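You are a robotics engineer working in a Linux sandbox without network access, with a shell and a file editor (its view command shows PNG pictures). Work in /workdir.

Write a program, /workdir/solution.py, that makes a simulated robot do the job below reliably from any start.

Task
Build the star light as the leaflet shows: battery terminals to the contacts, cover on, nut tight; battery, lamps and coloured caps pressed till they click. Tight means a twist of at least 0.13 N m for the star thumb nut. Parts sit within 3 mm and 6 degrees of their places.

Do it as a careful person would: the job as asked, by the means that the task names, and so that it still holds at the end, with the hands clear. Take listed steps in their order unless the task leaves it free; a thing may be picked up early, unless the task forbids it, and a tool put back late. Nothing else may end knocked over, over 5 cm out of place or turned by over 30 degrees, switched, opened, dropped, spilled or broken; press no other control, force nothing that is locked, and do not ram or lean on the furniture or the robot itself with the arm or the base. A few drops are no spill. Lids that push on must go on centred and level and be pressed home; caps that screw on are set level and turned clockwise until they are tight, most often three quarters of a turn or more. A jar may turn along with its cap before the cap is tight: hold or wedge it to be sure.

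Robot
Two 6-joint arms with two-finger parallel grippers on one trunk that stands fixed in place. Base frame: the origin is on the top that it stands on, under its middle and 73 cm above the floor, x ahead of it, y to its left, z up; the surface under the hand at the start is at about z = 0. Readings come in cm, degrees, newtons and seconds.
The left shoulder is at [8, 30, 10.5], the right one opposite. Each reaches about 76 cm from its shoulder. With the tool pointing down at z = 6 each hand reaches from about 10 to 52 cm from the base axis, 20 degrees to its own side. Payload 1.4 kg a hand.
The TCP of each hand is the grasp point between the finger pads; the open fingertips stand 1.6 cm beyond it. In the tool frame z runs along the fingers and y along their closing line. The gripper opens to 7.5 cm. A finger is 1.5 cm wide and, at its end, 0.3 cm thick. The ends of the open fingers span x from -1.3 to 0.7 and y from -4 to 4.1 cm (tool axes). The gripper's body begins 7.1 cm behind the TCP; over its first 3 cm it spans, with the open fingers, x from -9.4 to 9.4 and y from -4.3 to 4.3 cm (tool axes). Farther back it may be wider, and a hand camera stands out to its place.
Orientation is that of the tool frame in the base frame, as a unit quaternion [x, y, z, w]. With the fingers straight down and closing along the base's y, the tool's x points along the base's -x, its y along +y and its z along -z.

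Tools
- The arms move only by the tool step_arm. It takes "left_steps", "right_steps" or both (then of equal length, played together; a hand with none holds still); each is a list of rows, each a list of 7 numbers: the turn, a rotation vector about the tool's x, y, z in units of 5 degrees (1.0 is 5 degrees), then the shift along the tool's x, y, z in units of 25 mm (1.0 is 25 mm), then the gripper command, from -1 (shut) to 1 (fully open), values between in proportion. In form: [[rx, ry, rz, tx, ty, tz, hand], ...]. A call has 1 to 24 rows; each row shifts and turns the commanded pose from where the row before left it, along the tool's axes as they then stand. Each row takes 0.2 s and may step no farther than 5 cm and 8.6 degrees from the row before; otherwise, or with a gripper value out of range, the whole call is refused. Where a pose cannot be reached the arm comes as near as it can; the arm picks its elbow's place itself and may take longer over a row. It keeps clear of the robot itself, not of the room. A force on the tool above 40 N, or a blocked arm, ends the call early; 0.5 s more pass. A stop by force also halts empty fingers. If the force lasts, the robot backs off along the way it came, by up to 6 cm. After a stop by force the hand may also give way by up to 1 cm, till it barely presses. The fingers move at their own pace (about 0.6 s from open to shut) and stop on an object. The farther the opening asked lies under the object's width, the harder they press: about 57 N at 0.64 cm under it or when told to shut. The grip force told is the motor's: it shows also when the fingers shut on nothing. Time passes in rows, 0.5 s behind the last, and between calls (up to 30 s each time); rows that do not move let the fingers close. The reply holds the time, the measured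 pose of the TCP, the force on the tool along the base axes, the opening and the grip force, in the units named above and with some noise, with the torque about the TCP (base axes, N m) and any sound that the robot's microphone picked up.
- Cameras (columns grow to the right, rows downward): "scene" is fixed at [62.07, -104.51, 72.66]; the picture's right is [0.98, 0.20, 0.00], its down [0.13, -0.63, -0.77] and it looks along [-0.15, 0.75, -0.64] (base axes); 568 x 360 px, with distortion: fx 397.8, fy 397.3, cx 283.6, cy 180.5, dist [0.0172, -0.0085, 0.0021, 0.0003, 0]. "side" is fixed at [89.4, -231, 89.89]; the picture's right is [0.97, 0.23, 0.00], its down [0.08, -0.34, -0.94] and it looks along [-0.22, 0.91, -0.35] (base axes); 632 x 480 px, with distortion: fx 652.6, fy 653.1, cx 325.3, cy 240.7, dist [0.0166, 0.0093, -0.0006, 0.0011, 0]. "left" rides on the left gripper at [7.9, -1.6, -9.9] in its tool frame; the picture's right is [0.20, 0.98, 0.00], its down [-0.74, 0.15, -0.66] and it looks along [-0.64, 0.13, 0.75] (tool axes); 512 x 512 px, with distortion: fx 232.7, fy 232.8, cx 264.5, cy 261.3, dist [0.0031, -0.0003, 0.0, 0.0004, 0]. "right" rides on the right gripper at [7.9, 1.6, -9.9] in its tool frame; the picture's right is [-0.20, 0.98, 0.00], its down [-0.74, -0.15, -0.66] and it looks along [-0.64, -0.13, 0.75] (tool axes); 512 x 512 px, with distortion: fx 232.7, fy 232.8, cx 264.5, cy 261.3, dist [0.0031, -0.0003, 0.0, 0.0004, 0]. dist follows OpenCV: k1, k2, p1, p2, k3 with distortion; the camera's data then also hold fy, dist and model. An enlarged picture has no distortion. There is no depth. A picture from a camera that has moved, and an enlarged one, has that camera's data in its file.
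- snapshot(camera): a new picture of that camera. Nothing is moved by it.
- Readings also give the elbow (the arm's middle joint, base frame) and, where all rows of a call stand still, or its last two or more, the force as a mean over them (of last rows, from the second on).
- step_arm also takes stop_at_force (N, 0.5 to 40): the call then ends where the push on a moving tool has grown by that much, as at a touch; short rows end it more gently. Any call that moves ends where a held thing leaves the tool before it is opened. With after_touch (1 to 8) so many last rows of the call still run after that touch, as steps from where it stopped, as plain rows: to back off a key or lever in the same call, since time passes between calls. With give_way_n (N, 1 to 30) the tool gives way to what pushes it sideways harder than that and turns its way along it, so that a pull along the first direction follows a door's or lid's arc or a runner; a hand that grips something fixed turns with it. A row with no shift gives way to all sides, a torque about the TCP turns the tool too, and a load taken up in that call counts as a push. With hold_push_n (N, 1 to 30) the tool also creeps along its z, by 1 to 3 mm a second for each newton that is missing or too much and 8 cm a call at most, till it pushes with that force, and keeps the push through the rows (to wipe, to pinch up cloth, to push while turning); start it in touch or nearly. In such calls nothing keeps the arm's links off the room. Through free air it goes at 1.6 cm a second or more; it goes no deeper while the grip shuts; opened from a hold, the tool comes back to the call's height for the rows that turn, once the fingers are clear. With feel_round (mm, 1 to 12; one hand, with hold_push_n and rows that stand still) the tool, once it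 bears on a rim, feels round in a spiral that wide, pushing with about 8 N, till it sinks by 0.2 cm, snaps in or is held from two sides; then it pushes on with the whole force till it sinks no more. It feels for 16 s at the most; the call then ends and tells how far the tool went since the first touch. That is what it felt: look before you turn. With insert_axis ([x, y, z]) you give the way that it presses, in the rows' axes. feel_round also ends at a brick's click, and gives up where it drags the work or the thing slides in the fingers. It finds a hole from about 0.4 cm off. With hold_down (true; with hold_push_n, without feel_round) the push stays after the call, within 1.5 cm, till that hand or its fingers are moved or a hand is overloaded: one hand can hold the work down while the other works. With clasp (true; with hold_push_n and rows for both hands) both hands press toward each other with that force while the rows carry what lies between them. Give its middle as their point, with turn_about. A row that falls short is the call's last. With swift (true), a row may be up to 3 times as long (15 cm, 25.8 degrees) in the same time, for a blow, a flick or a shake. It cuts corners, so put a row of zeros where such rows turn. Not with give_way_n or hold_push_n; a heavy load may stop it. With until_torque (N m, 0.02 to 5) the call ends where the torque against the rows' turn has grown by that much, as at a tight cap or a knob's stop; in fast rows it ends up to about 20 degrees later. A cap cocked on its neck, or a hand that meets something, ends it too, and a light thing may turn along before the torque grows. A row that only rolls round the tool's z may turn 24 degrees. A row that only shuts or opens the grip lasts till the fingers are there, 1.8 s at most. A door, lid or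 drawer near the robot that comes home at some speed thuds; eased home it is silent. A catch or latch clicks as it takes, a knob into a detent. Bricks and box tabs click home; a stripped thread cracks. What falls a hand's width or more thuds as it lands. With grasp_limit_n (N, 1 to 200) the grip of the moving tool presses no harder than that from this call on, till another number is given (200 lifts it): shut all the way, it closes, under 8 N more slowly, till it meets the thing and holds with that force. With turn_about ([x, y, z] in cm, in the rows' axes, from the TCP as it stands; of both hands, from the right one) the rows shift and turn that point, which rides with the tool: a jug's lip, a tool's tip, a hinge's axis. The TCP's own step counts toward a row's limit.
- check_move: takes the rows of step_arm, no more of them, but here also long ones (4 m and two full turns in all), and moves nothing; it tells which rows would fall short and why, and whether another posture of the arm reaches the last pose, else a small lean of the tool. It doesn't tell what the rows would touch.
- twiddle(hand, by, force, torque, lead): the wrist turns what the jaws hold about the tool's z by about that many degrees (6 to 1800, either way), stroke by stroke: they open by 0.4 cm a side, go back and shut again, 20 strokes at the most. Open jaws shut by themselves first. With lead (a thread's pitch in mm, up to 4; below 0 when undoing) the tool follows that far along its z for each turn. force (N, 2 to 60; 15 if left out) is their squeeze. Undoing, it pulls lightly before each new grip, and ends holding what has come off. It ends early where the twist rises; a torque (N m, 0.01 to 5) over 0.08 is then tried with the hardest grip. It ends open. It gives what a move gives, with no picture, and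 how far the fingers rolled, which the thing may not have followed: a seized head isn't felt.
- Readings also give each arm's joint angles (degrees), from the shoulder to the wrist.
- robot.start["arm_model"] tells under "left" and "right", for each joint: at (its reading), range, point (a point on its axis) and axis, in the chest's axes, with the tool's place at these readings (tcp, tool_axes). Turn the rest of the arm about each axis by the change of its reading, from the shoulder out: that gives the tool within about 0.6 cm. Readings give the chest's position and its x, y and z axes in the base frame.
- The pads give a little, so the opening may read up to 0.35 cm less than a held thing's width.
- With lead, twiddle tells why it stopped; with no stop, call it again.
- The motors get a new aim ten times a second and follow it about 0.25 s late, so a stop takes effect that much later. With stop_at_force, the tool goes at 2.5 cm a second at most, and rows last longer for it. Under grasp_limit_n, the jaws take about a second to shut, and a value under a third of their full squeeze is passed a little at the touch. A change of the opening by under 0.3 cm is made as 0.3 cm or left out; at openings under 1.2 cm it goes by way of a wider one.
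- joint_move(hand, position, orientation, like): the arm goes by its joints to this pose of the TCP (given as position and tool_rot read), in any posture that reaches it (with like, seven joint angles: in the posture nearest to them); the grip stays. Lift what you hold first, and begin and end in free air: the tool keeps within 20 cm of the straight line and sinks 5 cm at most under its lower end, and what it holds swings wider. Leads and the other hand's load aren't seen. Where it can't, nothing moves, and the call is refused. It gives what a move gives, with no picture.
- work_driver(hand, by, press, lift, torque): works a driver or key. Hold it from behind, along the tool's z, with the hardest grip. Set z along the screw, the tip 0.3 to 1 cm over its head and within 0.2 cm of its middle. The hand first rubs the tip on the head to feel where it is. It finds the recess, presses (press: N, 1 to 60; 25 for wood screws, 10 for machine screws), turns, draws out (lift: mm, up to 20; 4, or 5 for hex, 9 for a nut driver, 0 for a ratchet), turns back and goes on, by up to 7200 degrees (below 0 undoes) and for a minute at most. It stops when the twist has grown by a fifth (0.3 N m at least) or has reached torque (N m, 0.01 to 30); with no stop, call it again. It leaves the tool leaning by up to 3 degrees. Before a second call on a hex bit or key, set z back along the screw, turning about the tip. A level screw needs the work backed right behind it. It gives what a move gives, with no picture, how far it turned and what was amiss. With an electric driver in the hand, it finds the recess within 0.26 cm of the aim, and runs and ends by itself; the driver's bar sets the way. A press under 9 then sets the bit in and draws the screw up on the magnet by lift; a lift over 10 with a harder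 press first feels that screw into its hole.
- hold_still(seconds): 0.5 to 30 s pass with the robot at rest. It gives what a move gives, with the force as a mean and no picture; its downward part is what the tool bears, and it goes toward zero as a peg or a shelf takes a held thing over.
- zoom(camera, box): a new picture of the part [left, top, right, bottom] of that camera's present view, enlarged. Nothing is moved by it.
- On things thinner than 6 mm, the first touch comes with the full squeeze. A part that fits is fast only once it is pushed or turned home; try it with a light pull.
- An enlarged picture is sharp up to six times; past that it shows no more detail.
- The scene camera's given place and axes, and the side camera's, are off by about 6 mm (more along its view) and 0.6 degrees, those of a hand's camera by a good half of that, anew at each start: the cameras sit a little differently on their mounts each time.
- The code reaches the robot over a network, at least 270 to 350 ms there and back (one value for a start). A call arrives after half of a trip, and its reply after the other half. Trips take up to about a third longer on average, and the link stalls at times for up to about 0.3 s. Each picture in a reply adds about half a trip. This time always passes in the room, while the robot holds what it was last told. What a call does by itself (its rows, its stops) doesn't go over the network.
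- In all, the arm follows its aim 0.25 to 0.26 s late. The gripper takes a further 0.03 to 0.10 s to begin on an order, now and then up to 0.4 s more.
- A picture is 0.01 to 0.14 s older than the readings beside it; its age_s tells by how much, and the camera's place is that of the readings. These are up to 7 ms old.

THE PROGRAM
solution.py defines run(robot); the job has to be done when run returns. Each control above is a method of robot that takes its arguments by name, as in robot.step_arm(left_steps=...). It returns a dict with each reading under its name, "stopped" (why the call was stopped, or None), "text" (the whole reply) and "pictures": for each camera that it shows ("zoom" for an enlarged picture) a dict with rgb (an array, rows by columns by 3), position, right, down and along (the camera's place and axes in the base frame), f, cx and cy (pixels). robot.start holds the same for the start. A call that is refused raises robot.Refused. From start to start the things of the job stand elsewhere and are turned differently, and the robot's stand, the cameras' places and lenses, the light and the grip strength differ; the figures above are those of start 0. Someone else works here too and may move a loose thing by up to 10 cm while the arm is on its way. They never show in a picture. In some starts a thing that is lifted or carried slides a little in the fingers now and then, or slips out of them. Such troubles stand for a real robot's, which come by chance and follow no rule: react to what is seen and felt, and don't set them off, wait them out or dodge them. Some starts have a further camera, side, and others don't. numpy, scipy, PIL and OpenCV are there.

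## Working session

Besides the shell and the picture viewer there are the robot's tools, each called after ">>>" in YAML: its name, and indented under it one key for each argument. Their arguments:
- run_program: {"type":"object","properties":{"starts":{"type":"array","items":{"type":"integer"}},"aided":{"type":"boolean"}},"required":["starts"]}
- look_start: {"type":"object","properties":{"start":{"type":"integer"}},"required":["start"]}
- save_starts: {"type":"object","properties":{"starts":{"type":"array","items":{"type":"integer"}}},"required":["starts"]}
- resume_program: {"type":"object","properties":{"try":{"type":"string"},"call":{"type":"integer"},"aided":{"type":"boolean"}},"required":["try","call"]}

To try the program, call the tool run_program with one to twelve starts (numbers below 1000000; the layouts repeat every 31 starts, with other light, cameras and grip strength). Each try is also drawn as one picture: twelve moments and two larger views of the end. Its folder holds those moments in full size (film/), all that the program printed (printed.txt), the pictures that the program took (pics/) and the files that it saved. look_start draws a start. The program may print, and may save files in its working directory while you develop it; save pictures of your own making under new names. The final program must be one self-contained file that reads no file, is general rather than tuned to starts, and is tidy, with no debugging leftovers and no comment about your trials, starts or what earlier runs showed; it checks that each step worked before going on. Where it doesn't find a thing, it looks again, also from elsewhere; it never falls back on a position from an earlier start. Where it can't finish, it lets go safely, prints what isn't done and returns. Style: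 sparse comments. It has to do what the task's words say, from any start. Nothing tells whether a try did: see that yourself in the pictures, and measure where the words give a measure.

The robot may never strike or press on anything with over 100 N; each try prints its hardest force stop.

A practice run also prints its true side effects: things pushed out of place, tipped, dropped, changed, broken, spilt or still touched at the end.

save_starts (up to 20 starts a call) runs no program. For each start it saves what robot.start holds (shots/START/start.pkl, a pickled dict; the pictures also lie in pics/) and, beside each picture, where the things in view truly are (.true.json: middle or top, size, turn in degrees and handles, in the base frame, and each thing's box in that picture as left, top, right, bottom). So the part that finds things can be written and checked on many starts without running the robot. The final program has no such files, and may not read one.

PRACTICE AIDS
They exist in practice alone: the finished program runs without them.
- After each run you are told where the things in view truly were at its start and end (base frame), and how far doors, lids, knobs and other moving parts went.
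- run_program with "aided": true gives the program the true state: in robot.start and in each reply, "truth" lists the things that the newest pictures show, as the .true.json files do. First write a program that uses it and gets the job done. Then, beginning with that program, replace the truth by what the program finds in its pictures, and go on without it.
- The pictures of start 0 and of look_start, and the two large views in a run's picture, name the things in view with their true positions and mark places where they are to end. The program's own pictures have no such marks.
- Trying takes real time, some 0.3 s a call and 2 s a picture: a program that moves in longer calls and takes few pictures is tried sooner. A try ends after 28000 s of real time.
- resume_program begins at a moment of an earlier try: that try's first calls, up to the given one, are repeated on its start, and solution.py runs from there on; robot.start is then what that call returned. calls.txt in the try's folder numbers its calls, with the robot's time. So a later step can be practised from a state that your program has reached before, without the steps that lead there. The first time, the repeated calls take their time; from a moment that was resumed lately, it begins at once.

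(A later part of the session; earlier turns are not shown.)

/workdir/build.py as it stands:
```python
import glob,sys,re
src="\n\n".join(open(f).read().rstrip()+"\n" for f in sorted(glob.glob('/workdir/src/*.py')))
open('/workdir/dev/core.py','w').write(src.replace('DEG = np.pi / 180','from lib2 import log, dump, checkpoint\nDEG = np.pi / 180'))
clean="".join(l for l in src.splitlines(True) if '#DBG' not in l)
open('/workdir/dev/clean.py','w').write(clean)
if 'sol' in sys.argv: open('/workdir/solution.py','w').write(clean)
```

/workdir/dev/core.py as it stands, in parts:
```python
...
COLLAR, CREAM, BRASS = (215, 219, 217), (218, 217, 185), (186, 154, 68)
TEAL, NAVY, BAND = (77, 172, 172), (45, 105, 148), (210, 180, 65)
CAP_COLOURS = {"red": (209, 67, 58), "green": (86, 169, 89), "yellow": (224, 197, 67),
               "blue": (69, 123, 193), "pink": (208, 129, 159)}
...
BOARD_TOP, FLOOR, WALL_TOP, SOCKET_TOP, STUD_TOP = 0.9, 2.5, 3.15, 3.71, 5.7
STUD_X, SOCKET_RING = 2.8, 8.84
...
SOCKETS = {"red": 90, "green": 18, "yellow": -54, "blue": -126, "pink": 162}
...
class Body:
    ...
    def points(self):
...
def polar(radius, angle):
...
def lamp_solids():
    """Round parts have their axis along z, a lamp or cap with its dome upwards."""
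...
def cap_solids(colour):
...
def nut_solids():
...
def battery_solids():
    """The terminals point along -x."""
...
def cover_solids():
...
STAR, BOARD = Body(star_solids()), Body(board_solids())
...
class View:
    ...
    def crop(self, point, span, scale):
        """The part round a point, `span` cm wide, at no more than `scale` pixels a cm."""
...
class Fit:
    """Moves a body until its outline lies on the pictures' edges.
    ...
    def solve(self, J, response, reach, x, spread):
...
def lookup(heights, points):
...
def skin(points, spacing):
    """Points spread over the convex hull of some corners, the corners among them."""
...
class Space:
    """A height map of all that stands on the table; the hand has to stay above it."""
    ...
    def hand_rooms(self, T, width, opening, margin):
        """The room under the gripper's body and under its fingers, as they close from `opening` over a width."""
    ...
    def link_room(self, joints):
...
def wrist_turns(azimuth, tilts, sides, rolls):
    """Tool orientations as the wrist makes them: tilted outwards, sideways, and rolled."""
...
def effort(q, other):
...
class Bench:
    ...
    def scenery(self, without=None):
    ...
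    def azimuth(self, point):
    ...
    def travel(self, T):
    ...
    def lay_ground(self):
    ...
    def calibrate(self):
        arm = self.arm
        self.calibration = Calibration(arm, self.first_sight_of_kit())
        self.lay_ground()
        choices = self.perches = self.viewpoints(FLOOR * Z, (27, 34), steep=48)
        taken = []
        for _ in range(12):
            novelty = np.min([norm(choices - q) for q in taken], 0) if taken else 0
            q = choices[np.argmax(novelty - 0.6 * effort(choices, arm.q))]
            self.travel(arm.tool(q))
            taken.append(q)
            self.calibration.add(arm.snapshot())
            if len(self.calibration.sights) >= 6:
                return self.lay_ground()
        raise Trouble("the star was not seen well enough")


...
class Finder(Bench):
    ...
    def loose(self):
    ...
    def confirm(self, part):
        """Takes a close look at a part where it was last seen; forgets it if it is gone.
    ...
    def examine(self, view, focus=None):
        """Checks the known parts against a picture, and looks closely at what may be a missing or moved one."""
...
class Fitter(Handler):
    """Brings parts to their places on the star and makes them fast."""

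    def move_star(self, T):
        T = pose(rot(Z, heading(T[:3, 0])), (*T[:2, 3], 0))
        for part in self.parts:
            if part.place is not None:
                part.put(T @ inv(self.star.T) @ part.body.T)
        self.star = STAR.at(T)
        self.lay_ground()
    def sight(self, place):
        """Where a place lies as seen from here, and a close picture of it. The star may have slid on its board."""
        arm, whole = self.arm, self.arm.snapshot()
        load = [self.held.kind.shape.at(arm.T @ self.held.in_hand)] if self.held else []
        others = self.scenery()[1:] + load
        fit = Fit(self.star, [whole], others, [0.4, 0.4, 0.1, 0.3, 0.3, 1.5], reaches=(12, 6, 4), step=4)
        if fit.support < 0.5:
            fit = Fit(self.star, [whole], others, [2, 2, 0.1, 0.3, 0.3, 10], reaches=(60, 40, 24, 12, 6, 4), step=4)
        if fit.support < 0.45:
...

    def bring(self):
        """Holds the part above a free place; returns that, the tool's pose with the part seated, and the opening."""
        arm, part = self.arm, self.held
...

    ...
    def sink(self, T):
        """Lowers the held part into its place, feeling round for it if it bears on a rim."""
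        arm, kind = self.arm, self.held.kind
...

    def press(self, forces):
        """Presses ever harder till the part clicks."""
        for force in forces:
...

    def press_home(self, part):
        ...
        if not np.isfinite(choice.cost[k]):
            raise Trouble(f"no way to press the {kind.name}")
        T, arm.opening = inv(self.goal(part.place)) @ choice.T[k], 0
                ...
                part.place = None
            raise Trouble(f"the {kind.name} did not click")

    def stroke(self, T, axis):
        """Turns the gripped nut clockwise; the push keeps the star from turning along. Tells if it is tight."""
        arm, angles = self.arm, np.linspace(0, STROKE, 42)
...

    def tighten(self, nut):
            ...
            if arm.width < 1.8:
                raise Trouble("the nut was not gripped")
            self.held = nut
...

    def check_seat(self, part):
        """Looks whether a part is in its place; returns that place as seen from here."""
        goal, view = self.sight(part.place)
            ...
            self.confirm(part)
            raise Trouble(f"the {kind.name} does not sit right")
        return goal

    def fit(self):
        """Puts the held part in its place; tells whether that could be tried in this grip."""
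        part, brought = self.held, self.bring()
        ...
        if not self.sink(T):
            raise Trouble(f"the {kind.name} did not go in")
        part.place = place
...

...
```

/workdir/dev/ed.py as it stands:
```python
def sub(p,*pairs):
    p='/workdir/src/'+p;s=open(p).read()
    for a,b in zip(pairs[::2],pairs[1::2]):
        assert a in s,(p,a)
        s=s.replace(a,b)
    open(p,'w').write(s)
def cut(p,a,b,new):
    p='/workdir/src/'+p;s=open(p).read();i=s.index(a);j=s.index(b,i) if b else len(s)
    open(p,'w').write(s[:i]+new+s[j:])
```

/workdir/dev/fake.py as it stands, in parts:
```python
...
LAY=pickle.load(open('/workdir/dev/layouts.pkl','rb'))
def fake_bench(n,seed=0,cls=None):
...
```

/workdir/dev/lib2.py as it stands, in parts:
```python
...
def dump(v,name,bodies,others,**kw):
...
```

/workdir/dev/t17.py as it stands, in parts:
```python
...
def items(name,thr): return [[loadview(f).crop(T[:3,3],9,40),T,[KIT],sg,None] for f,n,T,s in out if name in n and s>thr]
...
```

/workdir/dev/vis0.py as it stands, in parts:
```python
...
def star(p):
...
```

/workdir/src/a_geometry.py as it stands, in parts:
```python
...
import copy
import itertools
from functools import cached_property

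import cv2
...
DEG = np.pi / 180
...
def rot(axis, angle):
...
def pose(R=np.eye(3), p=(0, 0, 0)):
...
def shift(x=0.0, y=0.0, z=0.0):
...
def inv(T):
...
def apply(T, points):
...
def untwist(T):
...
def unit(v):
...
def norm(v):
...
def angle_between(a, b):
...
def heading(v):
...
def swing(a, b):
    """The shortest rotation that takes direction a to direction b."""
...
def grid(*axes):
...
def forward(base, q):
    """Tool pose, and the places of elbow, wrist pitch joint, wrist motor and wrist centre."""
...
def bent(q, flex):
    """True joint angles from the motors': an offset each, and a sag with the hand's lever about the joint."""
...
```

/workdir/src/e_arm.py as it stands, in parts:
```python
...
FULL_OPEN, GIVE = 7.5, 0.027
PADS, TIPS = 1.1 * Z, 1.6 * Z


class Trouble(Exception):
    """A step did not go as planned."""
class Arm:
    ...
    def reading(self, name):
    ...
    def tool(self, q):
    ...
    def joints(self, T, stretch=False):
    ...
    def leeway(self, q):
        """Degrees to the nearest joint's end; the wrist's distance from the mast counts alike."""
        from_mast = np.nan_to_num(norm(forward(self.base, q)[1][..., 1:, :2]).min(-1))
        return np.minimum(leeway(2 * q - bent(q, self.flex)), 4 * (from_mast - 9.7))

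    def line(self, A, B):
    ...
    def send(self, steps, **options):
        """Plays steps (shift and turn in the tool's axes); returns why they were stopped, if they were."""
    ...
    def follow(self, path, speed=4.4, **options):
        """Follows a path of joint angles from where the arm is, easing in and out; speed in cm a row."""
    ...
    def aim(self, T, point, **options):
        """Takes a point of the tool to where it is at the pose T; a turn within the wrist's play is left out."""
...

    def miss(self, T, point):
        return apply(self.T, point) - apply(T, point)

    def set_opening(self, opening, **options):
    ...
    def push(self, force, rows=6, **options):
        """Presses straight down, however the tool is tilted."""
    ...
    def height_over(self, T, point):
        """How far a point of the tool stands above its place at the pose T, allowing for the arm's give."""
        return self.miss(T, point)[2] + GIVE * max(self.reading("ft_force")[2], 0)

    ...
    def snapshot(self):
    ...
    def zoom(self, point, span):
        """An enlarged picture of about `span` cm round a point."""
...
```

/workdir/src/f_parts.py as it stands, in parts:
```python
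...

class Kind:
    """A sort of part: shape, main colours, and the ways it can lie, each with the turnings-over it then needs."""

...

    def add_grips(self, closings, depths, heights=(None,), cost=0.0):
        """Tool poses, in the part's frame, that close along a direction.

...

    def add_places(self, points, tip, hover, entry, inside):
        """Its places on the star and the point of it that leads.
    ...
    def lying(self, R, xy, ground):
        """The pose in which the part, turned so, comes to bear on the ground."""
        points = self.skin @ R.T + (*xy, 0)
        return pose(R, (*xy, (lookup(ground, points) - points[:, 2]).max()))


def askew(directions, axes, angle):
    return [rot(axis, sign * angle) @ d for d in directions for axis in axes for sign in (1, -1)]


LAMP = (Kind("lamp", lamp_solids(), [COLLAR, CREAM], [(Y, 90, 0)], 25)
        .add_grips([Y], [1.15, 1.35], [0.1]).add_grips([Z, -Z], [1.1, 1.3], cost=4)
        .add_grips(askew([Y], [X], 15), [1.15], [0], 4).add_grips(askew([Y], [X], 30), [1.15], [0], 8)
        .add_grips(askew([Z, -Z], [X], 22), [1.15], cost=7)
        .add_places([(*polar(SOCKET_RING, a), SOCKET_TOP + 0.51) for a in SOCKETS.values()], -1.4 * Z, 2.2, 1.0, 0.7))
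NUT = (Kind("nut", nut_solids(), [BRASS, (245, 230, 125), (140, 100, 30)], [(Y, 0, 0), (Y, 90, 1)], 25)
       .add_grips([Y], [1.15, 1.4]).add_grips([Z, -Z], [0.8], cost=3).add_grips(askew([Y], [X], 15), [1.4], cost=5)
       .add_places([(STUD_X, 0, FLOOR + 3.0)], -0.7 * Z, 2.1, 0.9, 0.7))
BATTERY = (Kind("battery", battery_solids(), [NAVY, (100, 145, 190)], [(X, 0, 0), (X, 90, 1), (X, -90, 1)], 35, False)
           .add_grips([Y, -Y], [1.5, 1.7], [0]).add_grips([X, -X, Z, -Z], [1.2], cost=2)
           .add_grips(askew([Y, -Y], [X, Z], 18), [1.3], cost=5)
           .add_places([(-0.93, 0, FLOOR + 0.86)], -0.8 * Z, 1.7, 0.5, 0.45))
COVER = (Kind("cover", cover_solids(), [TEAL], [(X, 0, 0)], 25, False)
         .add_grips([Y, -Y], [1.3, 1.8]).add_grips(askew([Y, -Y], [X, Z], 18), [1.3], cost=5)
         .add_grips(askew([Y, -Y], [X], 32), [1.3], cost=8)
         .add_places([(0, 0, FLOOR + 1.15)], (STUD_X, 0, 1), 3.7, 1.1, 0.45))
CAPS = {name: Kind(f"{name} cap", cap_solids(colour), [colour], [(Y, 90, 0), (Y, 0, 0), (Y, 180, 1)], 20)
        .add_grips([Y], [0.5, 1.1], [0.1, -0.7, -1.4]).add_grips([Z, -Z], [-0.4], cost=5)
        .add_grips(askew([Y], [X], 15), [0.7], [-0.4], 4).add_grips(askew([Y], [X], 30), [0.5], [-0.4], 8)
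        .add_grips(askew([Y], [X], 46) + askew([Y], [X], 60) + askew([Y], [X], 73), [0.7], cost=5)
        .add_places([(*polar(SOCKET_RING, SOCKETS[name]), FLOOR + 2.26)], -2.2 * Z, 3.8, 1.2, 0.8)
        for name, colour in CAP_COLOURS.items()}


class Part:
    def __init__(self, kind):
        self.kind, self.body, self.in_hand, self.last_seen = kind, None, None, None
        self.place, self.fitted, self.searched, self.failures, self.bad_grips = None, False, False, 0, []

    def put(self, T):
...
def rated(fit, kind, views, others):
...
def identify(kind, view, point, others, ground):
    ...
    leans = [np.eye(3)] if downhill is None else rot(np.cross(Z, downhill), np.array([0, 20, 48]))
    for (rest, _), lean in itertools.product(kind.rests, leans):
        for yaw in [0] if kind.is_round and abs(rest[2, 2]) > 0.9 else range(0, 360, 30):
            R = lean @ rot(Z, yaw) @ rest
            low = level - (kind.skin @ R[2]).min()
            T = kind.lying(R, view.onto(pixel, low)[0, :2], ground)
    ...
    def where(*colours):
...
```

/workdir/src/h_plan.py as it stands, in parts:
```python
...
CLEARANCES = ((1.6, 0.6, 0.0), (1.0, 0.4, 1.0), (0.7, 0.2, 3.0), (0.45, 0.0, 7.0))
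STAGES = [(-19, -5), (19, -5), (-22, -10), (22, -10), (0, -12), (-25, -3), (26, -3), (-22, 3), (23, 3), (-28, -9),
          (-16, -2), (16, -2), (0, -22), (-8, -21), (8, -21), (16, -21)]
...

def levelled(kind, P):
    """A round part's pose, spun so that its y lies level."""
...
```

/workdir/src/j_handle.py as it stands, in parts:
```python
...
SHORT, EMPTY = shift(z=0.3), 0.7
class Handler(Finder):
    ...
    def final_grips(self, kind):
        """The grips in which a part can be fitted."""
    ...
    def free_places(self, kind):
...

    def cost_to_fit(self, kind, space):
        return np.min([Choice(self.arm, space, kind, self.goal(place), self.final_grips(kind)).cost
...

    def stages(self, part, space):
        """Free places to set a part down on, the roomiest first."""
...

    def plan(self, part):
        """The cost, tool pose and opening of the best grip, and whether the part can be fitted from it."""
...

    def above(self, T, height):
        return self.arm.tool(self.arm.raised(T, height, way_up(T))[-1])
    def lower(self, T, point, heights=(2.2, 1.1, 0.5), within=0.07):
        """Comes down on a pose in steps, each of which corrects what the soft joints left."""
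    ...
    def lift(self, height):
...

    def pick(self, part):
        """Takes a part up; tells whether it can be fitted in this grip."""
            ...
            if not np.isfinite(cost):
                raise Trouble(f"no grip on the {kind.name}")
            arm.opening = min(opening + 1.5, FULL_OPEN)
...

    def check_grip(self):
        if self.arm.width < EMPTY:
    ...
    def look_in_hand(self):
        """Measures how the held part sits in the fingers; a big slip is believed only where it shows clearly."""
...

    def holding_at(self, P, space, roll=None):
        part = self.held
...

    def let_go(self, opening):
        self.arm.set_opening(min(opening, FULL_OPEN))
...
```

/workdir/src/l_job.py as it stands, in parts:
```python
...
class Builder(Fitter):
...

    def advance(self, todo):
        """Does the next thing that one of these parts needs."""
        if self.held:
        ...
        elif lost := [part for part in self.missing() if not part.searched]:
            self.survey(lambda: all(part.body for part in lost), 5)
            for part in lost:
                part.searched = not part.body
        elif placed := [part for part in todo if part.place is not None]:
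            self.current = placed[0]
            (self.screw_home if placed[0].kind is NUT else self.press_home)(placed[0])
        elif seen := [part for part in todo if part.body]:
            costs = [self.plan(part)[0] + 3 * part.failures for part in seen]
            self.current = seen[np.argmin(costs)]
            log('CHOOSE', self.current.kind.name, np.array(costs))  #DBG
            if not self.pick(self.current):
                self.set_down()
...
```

```bash
cd /workdir && cp -r src /tmp/src_022 && cat > /tmp/e.py <<'EOF'
import sys; sys.path.insert(0,'dev')
from ed import *
sub('a_geometry.py','import itertools\n','import itertools\nfrom collections import namedtuple\n')
# ---- arm
sub('e_arm.py','''        """Degrees to the nearest joint's end; the wrist's distance from the mast counts alike."""
        from_mast = np.nan_to_num(norm(forward(self.base, q)[1][..., 1:, :2]).min(-1))
        return np.minimum(leeway(2 * q - bent(q, self.flex)), 4 * (from_mast - 9.7))
''','''        """Degrees to the nearest joint's end; nearness to the robot's mast or the arm's own foot counts alike."""
        T, links = forward(self.base, q)
        hand = np.maximum(np.abs(apply(T, CORNERS) - self.base) - (0, 0, 8), 0)
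        room = np.minimum(norm(links[..., 1:, :2]).min(-1) - 9.7, norm(hand).min(-1) - 7.7)
        return np.minimum(leeway(2 * q - bent(q, self.flex)), 4 * np.nan_to_num(room))
''','''PADS, TIPS = 1.1 * Z, 1.6 * Z
''','''PADS, TIPS = 1.1 * Z, 1.6 * Z
CORNERS = np.vstack([grid((-9.5, -4.4, 0.7), (-4.4, 0, 4.4), (-7,)).T, (8.5, 1.6, -10.5)])
''','''    def miss(self, T, point):
''','''    def dip(self, T, point, depth, **options):
        """Takes a point of the tool down through its place at the pose T and `depth` beyond.

        The wrist, whose joints have the most play, stays at rest, and the way down is made by the shoulder alone.
        """
        goal, joint = apply(T, point), np.eye(6)

        def swung(height):
            q = self.q + np.outer(np.linspace(-3, 3, 121), joint[1])
            return q[np.abs(apply(self.tool(q), point)[:, 2] - height).argmin()]

        for _ in range(6):
            miss = (apply(self.tool(swung(goal[2])), point) - goal) * (1, 1, 0)
            log('  dip', miss, self.miss(T, point)[2].round(2))  #DBG
            if norm(miss) < 0.045:
                break
            per_degree = apply(self.tool(self.q + joint[:3]), point) - apply(self.T, point)
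            if stopped := self.follow(self.q - np.linalg.solve(per_degree.T, miss) @ joint[:3], 0.12, **options):
                return stopped
        return self.follow(swung(goal[2] - depth), 0.3, **options)

    def miss(self, T, point):
''')
# ---- parts
cut('f_parts.py','class Kind:','    def add_grips','''# A way to lie: the part's turn, the turnings-over it then needs, and the lean from which it still falls to lie so.
Rest = namedtuple("Rest", "axis angle turns lean", defaults=(0, 0))


class Kind:
    """A sort of part: shape, main colours, ways to lie, the force to hold it with and points to pinch it at."""

    def __init__(self, name, solids, colours, rests, squeeze, spine=(0 * Z,), is_round=True):
        self.name, self.shape, self.colours, self.is_round = name, Body(solids), colours, is_round
        self.rests, self.squeeze, self.spine = [Rest(*rest) for rest in rests], squeeze, np.array(spine)
        self.spins = pose(rot(Z, np.arange(0, 360, 10))) if is_round else np.eye(4)[None]
        self.skin = np.vstack([skin(solid.points, 0.5) for solid in solids])
        self.radius = norm(self.shape.points).max()
        self.grips, self.widths, self.grip_costs = np.zeros((0, 4, 4)), np.zeros(0), np.zeros(0)

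''')
sub('f_parts.py','''        return pose(R, (*xy, (lookup(ground, points) - points[:, 2]).max()))
''','''        return pose(R, (*xy, (lookup(ground, points) - points[:, 2]).max()))

    def yaws(self, rest, step):
        return [0] if self.is_round and rest.angle % 180 == 0 else range(0, 360, step)

    def layings(self, xy, ground, step):
        """Ways to lay it down, the best first: a cost, the pose to let go in and the pose it comes to rest in."""
        ways = [(12 * rest.turns + (3 + abs(lean) / 15) * (lean != 0), rest, lean)
                for rest in self.rests for lean in {0, rest.lean / 2, -rest.lean / 2, rest.lean, -rest.lean}]
        for cost, rest, lean in sorted(ways, key=lambda way: way[0]):
            for yaw in self.yaws(rest._replace(angle=rest.angle + lean), step):
                yield cost, *(self.lying(rot(Z, yaw) @ rot(rest.axis, rest.angle + a), xy, ground) for a in (lean, 0))

    def tools(self, P, grips):
        """Tool poses for some grips on the part at the pose P: a row for each, a round part spun about its axis."""
        level = np.arctan2(P[2, 1], P[2, 0]) / DEG if self.is_round and abs(P[2, 2]) < 0.97 else 0.0
        return P @ pose(rot(Z, level)) @ self.spins @ grips[:, None]

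    def faces(self, closing):
        """For closing directions in the part's frame, the nearest ones along which pads lie flat on it."""
        if self.is_round:
            return np.stack([unit(closing * (1, 1, 0)), np.where(closing < 0, -1, 1) * Z], -2)
        return np.where(closing < 0, -1, 1)[..., None] * np.eye(3)

    def width(self, closing):
        return np.ptp(closing @ self.shape.points.T, axis=-1)

    def settled(self, in_hand, width):
        """The part's pose in the tool's frame once the fingers have closed to this width and turned it to suit."""
        faces = self.faces(in_hand[1, :3])
        face = faces[np.argmin(np.abs(self.width(faces) - 0.1 - width) + angle_between(faces, in_hand[1, :3]) / 60)]
        if abs(self.width(face) - 0.1 - width) > 0.25:
            return in_hand
        return pose(swing(in_hand[:3, :3] @ face, Y) @ in_hand[:3, :3], in_hand[:3, 3])
''')
cut('f_parts.py','LAMP = (Kind','class Part:','''LAMP = (Kind("lamp", lamp_solids(), [COLLAR, CREAM], [(Y, 90)], 25)
        .add_grips([Y], [1.15, 1.35], [0.1]).add_grips([Z, -Z], [1.1, 1.3], cost=4)
        .add_grips(askew([Y], [X], 15), [1.15], [0], 4)
        .add_places([(*polar(SOCKET_RING, a), SOCKET_TOP + 0.51) for a in SOCKETS.values()], -1.4 * Z, 2.2, 1.1, 0.7))
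NUT = (Kind("nut", nut_solids(), [BRASS, (245, 230, 125), (140, 100, 30)], [(Y, 0, 0, 40), (Y, 90, 1)], 25)
       .add_grips([Y], [1.15, 1.4]).add_grips([Z, -Z], [0.8], cost=3)
       .add_places([(STUD_X, 0, FLOOR + 3.0)], -0.7 * Z, 2.1, 1.0, 0.7))
BATTERY = (Kind("battery", battery_solids(), [NAVY, (100, 145, 190)],
                [(X, 0, 0, 44), (X, 90, 1, 20), (X, -90, 1, 20), (X, 180, 2)], 35, np.outer((0, -1, 1.4), X), False)
           .add_grips([Y, -Y], [1.5, 1.7], [0]).add_grips([X, -X, Z, -Z], [1.2], cost=2)
           .add_places([(-0.93, 0, FLOOR + 0.86)], -0.8 * Z, 1.7, 0.6, 0.45))
COVER = (Kind("cover", cover_solids(), [TEAL], [(X, 0, 0, 50), (X, 90, 1), (X, -90, 1)], 25, np.outer((0, -2, 2), X),
              False)
         .add_grips([Y, -Y], [1.3, 1.8]).add_grips([Z, -Z], [0.5], cost=2)
         .add_places([(0, 0, FLOOR + 1.15)], (STUD_X, 0, 1), 3.7, 1.1, 0.45))
CAPS = {name: Kind(f"{name} cap", cap_solids(colour), [colour], [(Y, 90, 0, 30), (Y, 0), (Y, 180, 1)], 20,
                   np.outer((-0.4, 0.7, -1.2, -1.9), Z))
        .add_grips([Y], [0.5, 1.1], [0.1, -0.7, -1.4]).add_grips([Z, -Z], [-0.4], cost=5)
        .add_grips(askew([Y], [X], 15), [0.7], [-0.4], 4)
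        .add_places([(*polar(SOCKET_RING, SOCKETS[name]), FLOOR + 2.26)], -2.2 * Z, 3.8, 1.3, 0.8)
        for name, colour in CAP_COLOURS.items()}


''')
sub('f_parts.py','''    for (rest, _), lean in itertools.product(kind.rests, leans):
        for yaw in [0] if kind.is_round and abs(rest[2, 2]) > 0.9 else range(0, 360, 30):
            R = lean @ rot(Z, yaw) @ rest
''','''    for rest, lean in itertools.product(kind.rests, leans):
        for yaw in kind.yaws(rest, 30):
            R = lean @ rot(Z, yaw) @ rot(rest.axis, rest.angle)
''')
cut('h_plan.py','def levelled',None,'''Grip = namedtuple("Grip", "cost T opening width direct")


class Choice:
    """For each row of tool poses: the best of them, its cost and the opening it allows.

    `dislike` gives an added cost for postures.
    """

    def __init__(self, arm, space, T, widths, wanted=True, dislike=None):
        cost, extra = np.full(T.shape[:2], np.inf), np.zeros(T.shape[:2])
        at = np.argwhere((T[..., 2, 2] < -0.4) & (np.abs(T[..., 2, 1]) < 0.66) & np.reshape(wanted, (-1, 1)))
        q = arm.joints(T[tuple(at.T)])
        leeway = arm.leeway(q)
        at, q, leeway = (a[leeway > 1.5] for a in (at, q, leeway))
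        at, q, leeway = (a[space.link_room(arm.links(q)) > 0] for a in (at, q, leeway))
        poses = T[tuple(at.T)]
        base = 6 * np.abs(poses[:, 2, 1]) + 1.5 * (1 + poses[:, 2, 2]) + (np.maximum(18 - leeway, 0) / 9) ** 2
        base += dislike(q) if dislike else effort(q, arm.q) / 300
        for opening, margin, price in CLEARANCES[::-1]:
            body_room, finger_room = space.hand_rooms(poses, widths[at[:, 0]], opening, margin)
            free = (body_room > 0.1) & (finger_room > 0.1) & (widths[at[:, 0]] + opening < FULL_OPEN + 0.3)
            at, poses, base = at[free], poses[free], base[free]
            cost[tuple(at.T)], extra[tuple(at.T)] = base + price + 3 * np.maximum(0.9 - body_room[free], 0), opening
        best = np.arange(len(T)), cost.argmin(1)
        self.cost, self.T, self.widths = cost[best], T[best], widths
        self.opening = np.minimum(widths + extra[best], FULL_OPEN)

    def best(self, more=0.0):
        k = np.argmin(cost := self.cost + more)
        return k, Grip(cost[k], self.T[k], self.opening[k], self.widths[k], False)


def odd_grip(arm, space, kind, P, azimuth, dislike):
    """The best of many less tidy grips, for a part that is hard to get at: askew, or with the very fingertips."""
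    R = wrist_turns(azimuth, range(-12, 66, 3), range(-48, 49, 8), range(-112, 113, 7))
    R = R[(R[:, 2, 2] < -0.4) & (np.abs(R[:, 2, 1]) < 0.66)]
    closing = R[:, :, 1] @ P[:3, :3]
    extent, askance = closing @ kind.shape.points.T, angle_between(kind.faces(closing), closing[:, None]).min(1)
    half_height, best = np.ptp(kind.shape.points @ P[2, :3]) / 2, Grip(np.inf, None, 0, 0, False)
    for (i, rise), (j, point) in itertools.product(enumerate((-0.3, 0, 0.17, 0.33)), enumerate(kind.spine)):
        across = (extent.max(1) + extent.min(1)) / 2 - closing @ point
        tips = apply(P, point) + rise * half_height * Z + across[:, None] * R[:, :, 1]
        price = 8 + askance / 5 + i * (i + 1) / 1.5 + 0.4 * j
        choice = Choice(arm, space, pose(R, tips - R @ TIPS)[:, None], np.ptp(extent, axis=1), price < best.cost, dislike)
        best = min(best, choice.best(price)[1], key=lambda grip: grip.cost)
    return best
''')
cut('j_handle.py','    def cost_to_fit','    def stages','''    def grips_at(self, kind, P, space, wanted=True, dislike=None):
        return Choice(self.arm, space, kind.tools(P, kind.grips), kind.widths, wanted, dislike)

    def cost_to_fit(self, kind, space):
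        return np.min([self.grips_at(kind, self.goal(place), space, self.final_grips(kind)).cost
                       for place in self.free_places(kind)], 0)

''')
cut('j_handle.py','    def plan(self','    def above','''    def plan(self, part, space, chosen=None):
        """The best grip on a part; one that was chosen before is not given up lightly."""
        arm, kind, P = self.arm, part.kind, part.body.T

        def dislike(q):
            change = effort(q, arm.q) / 100 if chosen is None else np.minimum(effort(q, arm.joints(chosen, True)) / 5, 4)
            return change + sum(4 * (effort(q, bad) < 22) for bad in part.bad_grips)

        here, direct = self.grips_at(kind, P, space, True, dislike), self.cost_to_fit(kind, space)
        detour = np.full(len(direct), np.inf)
        regrip = 6 + min((direct + kind.grip_costs).min(), 10)
        if (here.cost + kind.grip_costs + direct).min() > 6:
            bare = Space(self.ground, [])
            for price, release, _ in kind.layings(STAGES[-1], self.ground, 120):
                if price + regrip < (here.cost + np.minimum(direct, detour)).min():
                    there = self.grips_at(kind, SHORT @ release, bare, np.isfinite(here.cost))
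                    detour = np.minimum(detour, regrip + price + np.minimum(there.cost, 10) / 2)
        k, grip = here.best(kind.grip_costs + np.minimum(direct, detour))
        if grip.cost > regrip + 10 and not here.cost.min() < 6:
            odd = odd_grip(arm, space, kind, P, self.azimuth(P[:3, 3]), dislike)
            if odd.cost + regrip < grip.cost:
                return odd._replace(cost=odd.cost + regrip)
        return grip._replace(direct=direct[k] <= detour[k])

''')
cut('j_handle.py','    def pick(self','    def check_grip','''    def pick(self, part, grip):
        """Looks at a part again from just above it and takes it up; tells whether it can be fitted in that grip."""
        arm, kind = self.arm, part.kind
        change = np.full(6, np.inf)
        for _ in range(5):
            arm.opening = min(grip.opening + 1.5, FULL_OPEN)
            if norm(change[:3]) > 1.5 or norm(change[3:]) > 15:
                self.travel(self.above(grip.T, max(6.8 - grip.T[2, 3] - 1.6 * grip.T[2, 2], 4)))
            if norm(change[:3]) < 2 and norm(change[3:]) < 45:
                break
            P, before = part.body.T, grip
            self.examine(arm.snapshot(), part.body.p)
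            if not part.body or not self.confirm(part):
                part.bad_grips.append(arm.joints(grip.T, True))
                raise Trouble(f"the {kind.name} has moved")
            grip, moved = self.plan(part, self.space(part), grip.T), part.body.p - P[:3, 3]
            if not np.isfinite(grip.cost):
                if norm(moved) > 0.5:
                    raise Trouble(f"no grip on the {kind.name}")
                grip = before._replace(T=shift(*moved) @ before.T)
            change = untwist(inv(before.T) @ grip.T)
            log('plan', kind.name, round(grip.cost, 1), 'open', round(grip.opening, 2), 'width', round(grip.width, 2), grip.direct, 'tool z', grip.T[:3, 2], 'y', grip.T[:3, 1], change)  #DBG
        else:
            raise Trouble(f"no settled grip on the {kind.name}")
        part.bad_grips.append(arm.joints(grip.T, True))
        self.grasp(part, grip, shift(z=self.sag), kind.squeeze)
        part.body, part.bad_grips = None, []
        self.lift(4)
        return grip.direct

    def grasp(self, part, grip, error, squeeze):
        """Comes down round a part from just above it and closes the fingers; `error` is what the last look showed."""
        arm, kind, T, P = self.arm, part.kind, error @ grip.T, error @ part.body.T
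        arm.opening = grip.opening
        for _ in range(3 if self.lower(T, PADS) else 0):
            if arm.aim(T, PADS, stop_at_force=12) or arm.miss(T, PADS)[2] < 0.12:
                break
        log('  at grip', arm.miss(T, PADS), untwist(inv(T) @ arm.T)[3:], arm.reading('ft_force'))  #DBG
        if arm.miss(T, PADS)[2] > 0.4:
            raise Trouble(f"the fingers did not get down to the {kind.name}")
        arm.set_opening(0, grasp_limit_n=squeeze)
        part.in_hand = kind.settled(inv(arm.T) @ P, arm.width)
        part.in_hand[1, 3] = (inv(T) @ P)[1, 3]
        log('  closed', arm.width, round(grip.width, 2), arm.reading('grasp_force'), arm.miss(T, PADS))  #DBG
        if arm.width < EMPTY and part.place is None:
            self.empty_spots.append(part.body.p)
            part.body = None
        if not 1.0 < arm.width < grip.width + 0.5:
            raise Trouble(f"the {kind.name} was not gripped")
        self.held = part

''')
cut('j_handle.py','    def holding_at','    def let_go','''    def holding_at(self, P, space, dislike=None):
        """The best way to hold the held part at the pose P."""
        T = self.held.kind.tools(P, inv(self.held.in_hand)[None])
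        return Choice(self.arm, space, T, np.array([self.arm.width]), True, dislike).best()[1]

    def set_down(self):
        """Lays the held part where the next grip on it is a good one."""
        self.check_grip()
        arm, part, space = self.arm, self.held, self.space()
        kind, least, best = part.kind, np.inf, None
        onward = self.cost_to_fit(kind, space) + kind.grip_costs
        for rank, spot in enumerate(self.stages(part, space)[:6]):
            anyhow = [kind.lying(rot(Z, yaw) @ rot(X, 180) @ part.in_hand[:3, :3], spot, self.ground)
                      for yaw in range(0, 360, 40)]
            for price, release, P in itertools.chain(kind.layings(spot, self.ground, 20), ((45, P, P) for P in anyhow)):
                if price >= least:
                    break
                grip = self.holding_at(SHORT @ release, space)
                if (cost := price + rank / 2 + grip.cost) < least:
                    cost += min((self.grips_at(kind, P, space, np.isfinite(onward)).cost + onward).min(), 15)
                    if cost < least:
                        least, best = cost, (grip, P)
            if least < 7 + 3 * rank:
                break
        if not best:
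            raise Trouble(f"no place to set the {kind.name} down")
        grip, P = best
        log('set down', kind.name, round(least, 1), P[:3, 3], P[2, :3], grip.T[:3, 2], (grip.T @ part.in_hand)[2, :3])  #DBG
        T = inv(SHORT) @ grip.T
        self.travel(self.above(T, 2.5))
        self.lower(T, part.in_hand[:3, 3], (1.0,), 0.5)
        arm.aim(T, part.in_hand[:3, 3], stop_at_force=8)
        self.check_grip()
        part.put(P)
        self.let_go(grip.opening)

''')
EOF
python3 /tmp/e.py && cat > src/k_fit.py <<'EOF'
# ------------------------------------------------------------ fitting parts

# The nut is turned in strokes from this roll of the wrist. The torque read includes the wrist's own friction.
FIRST_ROLL, STROKE, TIGHT = -100, 205, 0.28


def unwound(q):
    return np.abs(q[:, 5] - FIRST_ROLL) / 10


class Fitter(Handler):
    """Brings parts to their places on the star and makes them fast."""

    def move_star(self, T):
        T = pose(rot(Z, heading(T[:3, 0])), (*T[:2, 3], 0))
        for part in self.parts:
            if part.place is not None:
                part.put(T @ inv(self.star.T) @ part.body.T)
        self.star = STAR.at(T)
        self.lay_ground()

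    def sight(self, place):
        """Where a place lies as seen from here, and a close picture of it. The star may have slid on its board."""
        arm, whole = self.arm, self.arm.snapshot()
        load = [self.held.kind.shape.at(arm.T @ self.held.in_hand)] if self.held else []
        others = self.scenery()[1:] + load
        fit = Fit(self.star, [whole], others, [0.4, 0.4, 0.1, 0.3, 0.3, 1.5], reaches=(12, 6, 4), step=4)
        if fit.support < 0.5:
            fit = Fit(self.star, [whole], others, [2, 2, 0.1, 0.3, 0.3, 10], reaches=(60, 40, 24, 12, 6, 4), step=4)
        if fit.support < 0.45:
            raise Trouble("the star was not seen")
        self.move_star(fit.T)
        point = apply(self.star.T, place[:3, 3])
        close = arm.zoom(point, 11)
        fit = Fit(STAR.at(fit.T), [whole, close.crop(point, 12, 35)], self.scenery()[1:] + load,
                  [0.15, 0.15, 0.1, 0.4, 0.4, 0.4], pose(p=point), (5, 4, 3), step=4)
        log('sight', round(fit.support, 2), fit.count, untwist(fit.T)); dump(close, 'sight', [STAR.at(fit.T)], self.scenery()[1:] + load)  #DBG
        return fit.T @ place, close

    def awkwardness(self, place, space):
        """How hard a socket is to reach with a lamp that was taken up lying, and so is held slantwise."""
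        slantwise = self.final_grips(LAMP) & (LAMP.grips[:, 2, 2] > -0.8)
        return min(self.grips_at(LAMP, self.goal(place), space, slantwise).cost.min(), 12)

    def choose_place(self):
        """The free place for the held part and the way to hold it there; a lamp held upright takes a hard one."""
        kind, space, options = self.held.kind, self.space(), []
        for place, slack in itertools.product(self.free_places(kind), (0, 0.3) if kind.is_round else (0,)):
            grip = self.holding_at(shift(z=slack) @ self.goal(place), space, unwound if kind is NUT else None)
            cost = grip.cost + 10 * slack - (0.6 * self.awkwardness(place, space) if kind is LAMP else 0)
            options.append((cost, place, grip._replace(T=shift(z=-slack) @ inv(SHORT) @ grip.T)))
        log('bring', kind.name, np.array([o[0] for o in options]), min(options, key=lambda o: o[0])[2].T[:3, 2])  #DBG
        return min(options, key=lambda option: option[0])[1:]

    def bring(self):
        """Holds the part above a free place; returns that, the tool's pose with the part seated, and the opening."""
        arm, part = self.arm, self.held
        kind = part.kind
        for _ in range(4):
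            place, grip = self.choose_place()
            if not np.isfinite(grip.cost):
                return None
            T, before = grip.T, part.in_hand
            if norm(untwist(inv(self.above(T, kind.hover)) @ arm.T) / (1.5, 1.5, 1.5, 12, 12, 12)) > 1:
                self.travel(self.above(T, kind.hover + 0.8))
            arm.aim(self.above(T, kind.hover), before[:3, 3])
            self.look_in_hand()
            if norm((part.in_hand - before)[:3, 3]) < 0.5 and angle_between(before[:3, 2], part.in_hand[:3, 2]) < 6:
                break
        P = inv(self.star.T @ place) @ T @ before
        P = self.sight(place)[0] @ P
        if kind.is_round:
            held = T[:3, :3] @ part.in_hand[:3, :3]
            P = pose(swing(held[:, 2], P[:3, 2]) @ held, P[:3, 3])
        return place, P @ inv(part.in_hand), grip.opening

    def clicked(self):
        return "snap" in self.arm.heard

    def sink(self, T):
        """Lowers the held part into its place, feeling round for it if it bears on a rim."""
        arm, kind = self.arm, self.held.kind
        tip, arm.heard = apply(self.held.in_hand, kind.tip), ""
        heights = np.linspace(kind.hover, kind.entry + 0.4, int(kind.hover - kind.entry) + 2)[1:]
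        if self.lower(T, tip, heights, np.inf) and not arm.dip(shift(z=kind.entry) @ T, tip, 0.5, stop_at_force=8):
            height = kind.entry - 0.5
            while height > 0.3 and arm.height_over(T, tip) < height + 0.4:
                log('  sink', round(height, 1), arm.miss(T, tip), round(arm.height_over(T, tip), 2), arm.reading('ft_force'))  #DBG
                height -= 0.35
                if arm.aim(shift(z=height) @ T, tip, stop_at_force=8):
                    break
        log('  dipped', arm.miss(T, tip), round(arm.height_over(T, tip), 2), arm.reading('ft_force'))  #DBG
        arm.push(5)
        log('  sunk', arm.miss(T, tip), round(arm.height_over(T, tip), 2), arm.reading('ft_force'))  #DBG
        for reach in (2.5, 4):
            if arm.height_over(T, tip) < kind.inside or self.clicked() or arm.width < EMPTY:
                break
            arm.push(8, 3, feel_round=reach)
            log('  felt', arm.miss(T, tip), round(arm.height_over(T, tip), 2), arm.reading('ft_force'))  #DBG
        self.check_grip()
        return arm.height_over(T, tip) < kind.inside + 0.15 or self.clicked()

    def press(self, forces=(10, 17, 24, 30, 30)):
        """Presses ever harder till the part clicks."""
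        for force in forces:
            if self.clicked() or self.arm.push(force):
                break
            log('  press', force, self.arm.T[:3, 3], self.arm.reading('ft_force'), self.arm.width)  #DBG
        self.arm.push(2, 3)
        return self.clicked()

    def check_seat(self, part):
        """Looks whether a part is in its place; returns that place as seen from here."""
        goal, view = self.sight(part.place)
        kind, others = part.kind, self.scenery(part)
        views = [view.crop(goal[:3, 3], 2 * kind.radius + 4, 45 / kind.radius ** 0.7)]
        fit = rated(Fit(kind.shape.at(goal), views, others, [0.2, 0.2, 0.2, 3, 3, 3], reaches=(16, 8, 4, 3), step=4),
                    kind, views, others)
        off = untwist(inv(goal) @ fit.T)
        log('sits', kind.name, round(fit.merit, 2), round(fit.support, 2), off); dump(view, 'sits', [kind.shape.at(fit.T)], others)  #DBG
        if fit.merit < 0.25 or norm(off[:2]) > 0.4 or norm(off[3:5]) > 10:
            part.place = None
            self.confirm(part)
            raise Trouble(f"the {kind.name} does not sit right")
        return goal

    def leave(self, part, opening, home):
        """Lets go of a part in its place and checks it."""
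        self.let_go(opening)
        self.check_seat(part)
        if not home:
            raise Trouble(f"the {part.kind.name} is not home")
        part.fitted = True

    def fit(self):
        """Puts the held part in its place; tells whether that could be tried in this grip."""
        part, brought = self.held, self.bring()
        if brought is None:
            return False
        kind, (place, T, opening) = part.kind, brought
        if not self.sink(T) or kind is BATTERY and not self.press() and part.failures % 3 < 2:
            raise Trouble(f"the {kind.name} did not go in")
        part.place = place
        part.put(self.star.T @ place)
        if kind is NUT:
            self.leave(part, 4, self.tighten(part))
        elif kind in (COVER, BATTERY) or self.clicked():
            self.leave(part, opening, kind is COVER or self.clicked())
        elif kind is LAMP and T[2, 2] < -0.94:
            self.leave(part, opening, self.press())
        else:
            self.let_go(opening)
        return True

    def make_fast(self, part):
        """Finishes a part that stands loose in its place."""
        if part.kind is NUT:
            self.take_hold(part, NUT.squeeze, unwound)
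            self.leave(part, 4, self.tighten(part))
        elif part.kind is LAMP and part.failures % 3 != 1:
            opening, space = self.take_hold(part, 35), self.space()
            hardest = max((self.awkwardness(place, space) for place in self.free_places(LAMP)), default=0)
            if not self.clicked() and hardest > self.awkwardness(part.place, space) + 3:
                part.place = part.body = None
                self.lift(4)
            else:
                self.leave(part, opening, self.press())
        else:
            self.press_with_tips(part)

    def take_hold(self, part, squeeze, dislike=None):
        """Grips from above a part that stands in its place; returns the opening that there is room for."""
        arm, kind, P = self.arm, part.kind, self.star.T @ part.place
        upright = self.final_grips(kind) & (kind.grips[:, 2, 2] < -0.95)
        choice = self.grips_at(kind, P, self.space(part), upright, dislike)
        grip = choice.best(kind.grip_costs - 10 * choice.T[:, 2, 2] ** 2 - 3 * choice.T[:, 2, 3])[1]
        if not np.isfinite(grip.cost):
            raise Trouble(f"no grip on the {kind.name}")
        arm.opening = grip.opening
        self.travel(self.above(grip.T, 4))
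        seen = shift(z=0.2) @ self.check_seat(part)
        self.grasp(part, grip._replace(T=part.body.T @ inv(P) @ grip.T), seen @ inv(part.body.T), squeeze)
        return grip.opening

    def press_with_tips(self, part):
        arm, kind = self.arm, part.kind
        leans = np.array([np.eye(3)] + [rot(axis, angle) for axis in (X, Y) for angle in (12, -12)])
        turns = (rot(Z, np.arange(0, 10 if kind.is_round else 360, 10))[:, None] @ leans).reshape(-1, 3, 3)
        touches = pose(turns @ rot(X, 180), kind.shape.points[:, 2].max() * Z) @ pose(p=-TIPS)
        choice = Choice(arm, self.space(part), kind.tools(self.goal(part.place), touches), np.zeros(len(touches)))
        touch = choice.best(-30 * choice.T[:, 2, 2] ** 2)[1]
        if not np.isfinite(touch.cost):
            raise Trouble(f"no way to press the {kind.name}")
        T, arm.opening = inv(self.goal(part.place)) @ touch.T, 0
        self.travel(self.above(touch.T, 2.5))
        T = self.check_seat(part) @ T
        self.lower(T, TIPS, (1.3, 0.5))
        home = self.press()
        log('  pressed', arm.miss(T, TIPS))  #DBG
        if not home and part.failures % 3 == 2:
            part.place = None
            raise Trouble(f"the {kind.name} did not click")
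        self.leave(part, 0, home)

    def stroke(self, T, axis):
        """Turns the gripped nut clockwise; the push keeps the star from turning along. Tells if it is tight."""
        arm, angles = self.arm, np.linspace(0, STROKE, 42)
        arm.push(6, 4)
        T = shift(z=arm.miss(T, PADS)[2]) @ T
        path = arm.joints(pose(p=axis) @ pose(rot(Z, -angles)) @ pose(p=-axis) @ T, True)
        stopped = arm.follow(path[1:], until_torque=0.18, hold_push_n=6)
        log('  stroke', arm.miss(T, PADS), arm.reading('torque'), arm.width, arm.q[5])  #DBG
        for _ in range(8 if stopped and arm.width > EMPTY else 0):
            arm.send([(0, 0, 0, 0, 0, 3)] + [(0,) * 6] * 2, hold_push_n=6)
            log('  twist', arm.reading('torque'), arm.width, arm.q[5])  #DBG
            if arm.reading("torque")[2] > TIGHT:
                return True
        return False

    def tighten(self, nut):
        arm = self.arm
        R = self.holding_at(self.goal(nut.place), self.space(), unwound).T[:3, :3]
        R = rot(Z, heading(R[:, 0])) @ rot(X, 180)
        for _ in range(20):
            T = arm.T
            if self.stroke(T, apply(T, nut.in_hand[:3, 3])):
                return True
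            arm.set_opening(4)
            self.held, nut.in_hand = None, shift(*nut.in_hand[:2, 3], 1.25)
            T = pose(R, nut.body.p) @ inv(nut.in_hand)
            T[2, 3] = nut.place[2, 3] + 1.25
            angles = np.linspace((heading(R[:, 0]) - heading(arm.T[:3, 0])) % 360, 0, 42)
            arm.follow(arm.joints(pose(p=nut.body.p) @ pose(rot(Z, -angles)) @ pose(p=-nut.body.p) @ T, True))
            T = pose(R, self.sight(nut.place)[0][:3, 3]) @ inv(nut.in_hand)
            arm.aim(T, PADS)
            log('  regrip', arm.miss(T, PADS))  #DBG
            arm.set_opening(0, grasp_limit_n=NUT.squeeze)
            if arm.width < 1.8:
                raise Trouble("the nut was not gripped")
            self.held = nut
        return False
EOF
cat > /tmp/e.py <<'EOF'
import sys; sys.path.insert(0,'dev')
from ed import *
cut('l_job.py','        elif placed :=','        else:\n            self.survey','''        elif placed := [part for part in todo if part.place is not None]:
            self.current = placed[0]
            self.make_fast(placed[0])
        elif seen := [part for part in todo if part.body]:
            part, grip = self.easiest(seen)
            if not self.pick(part, grip) or part not in todo:
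                self.set_down()
''')
sub('l_job.py','''    def advance(self, todo):
''','''    def easiest(self, parts):
        """The part to take up next and the grip on it; it may be one that lies in the way of these."""
        grips = [self.plan(part, self.space(part)) for part in parts]
        k = np.argmin([grip.cost + 3 * part.failures for part, grip in zip(parts, grips)])
        part = self.current = parts[k]
        log('CHOOSE', part.kind.name, np.array([grip.cost for grip in grips]))  #DBG
        if np.isfinite(grips[k].cost):
            return part, grips[k]
        alone = self.plan(part, Space(self.ground, [other.body for other in self.parts if other.fitted]))
        for other in self.loose() if np.isfinite(alone.cost) else []:
            rooms = Space(0 * self.ground, [other.body]).hand_rooms(alone.T, alone.width, 1.0, 0.4)
            if other is not part and min(rooms) < 0.1 and np.isfinite((grip := self.plan(other, self.space(other))).cost):
                return other, grip
        part.body = None
        raise Trouble(f"no grip on the {part.kind.name}")

    def advance(self, todo):
''')
EOF
python3 /tmp/e.py; python3 build.py; cat > dev/t20.py <<'EOF'
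from fake import *
import time
for n in sorted(LAY)[int(sys.argv[1])::2]:
    b=fake_bench(n,cls=Builder);a=b.arm;out=[];t=time.time()
    a.reply=dict(a.reply,right_position=[35,-18,15],right_tool_rot=[0,1,0,0])
    for p in list(b.parts):
        g=b.plan(p,b.space(p));c=g.cost;base=apply(a.kit,p.body.p);r=norm((base-a.base)[:2])
        ax=a.kit[:3,:3]@p.body.T[:3,2]
        if c>15: out.append(f"{p.kind.name[:6]} c{c:.0f} r{r:.0f} kit{p.body.p[:2].round()} z{p.body.p[2]:.1f} ax{angle_between(ax,(base-a.base)*(1,1,0)):.0f}")
    print(n,f'{time.time()-t:.0f}s',' | '.join(out),flush=True)
EOF
cd dev; export OMP_NUM_THREADS=1; (timeout 560 python3 t20.py 0 > /tmp/a0 2>&1 & timeout 560 python3 t20.py 1 >/tmp/a1 2>&1; wait); sort -n /tmp/a0 /tmp/a1
```

```text
0 5s 
1 5s 
2 6s red ca c16 r65 kit[40. -4.] z1.9 ax85 | lamp c19 r51 kit[-33.  15.] z1.7 ax120
3 5s 
4 5s 
6 6s lamp c19 r55 kit[-22.  20.] z0.8 ax45
7 6s lamp c17 r31 kit[-38. -11.] z0.8 ax134 | blue c c19 r65 kit[32.  8.] z2.8 ax91
8 5s blue c c17 r67 kit[31. 13.] z2.8 ax83
9 5s green  c19 r67 kit[32. 11.] z2.8 ax157
10 4s 
11 5s red ca c18 r69 kit[38.  7.] z2.3 ax90
12 5s pink c c18 r65 kit[30. 11.] z2.8 ax88
13 6s red ca c21 r70 kit[42.  7.] z1.9 ax41
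14 6s lamp c23 r54 kit[-30.  18.] z0.8 ax40 | green  c26 r74 kit[43.  8.] z1.9 ax168
15 5s lamp c17 r56 kit[-20.  22.] z0.8 ax89
16 7s red ca c19 r67 kit[41. -2.] z1.9 ax70 | lamp c18 r55 kit[-23.  21.] z0.8 ax113 | blue c c18 r66 kit[28. 14.] z2.8 ax69
17 5s 
18 6s cover c17 r55 kit[-34.  18.] z1.8 ax82
19 5s 
20 5s lamp c15 r30 kit[-39. -13.] z0.8 ax157
21 5s yellow c26 r74 kit[42.  9.] z1.9 ax168
22 5s green  c18 r66 kit[32.  9.] z2.8 ax122
23 6s cover c20 r52 kit[-22.  18.] z1.9 ax77 | blue c c20 r69 kit[31. 15.] z2.8 ax112
24 6s lamp c18 r50 kit[-29.  15.] z1.7 ax100 | yellow c17 r67 kit[28. 15.] z2.8 ax63
25 5s 
26 6s green  c19 r69 kit[32. 14.] z2.8 ax41 | pink c c20 r70 kit[40.  4.] z1.9 ax48
27 5s 
28 6s 
29 6s green  c16 r67 kit[28. 15.] z2.8 ax38 | pink c c23 r72 kit[42.  6.] z1.9 ax11
30 5s pink c c19 r68 kit[33. 12.] z2.8 ax58
```

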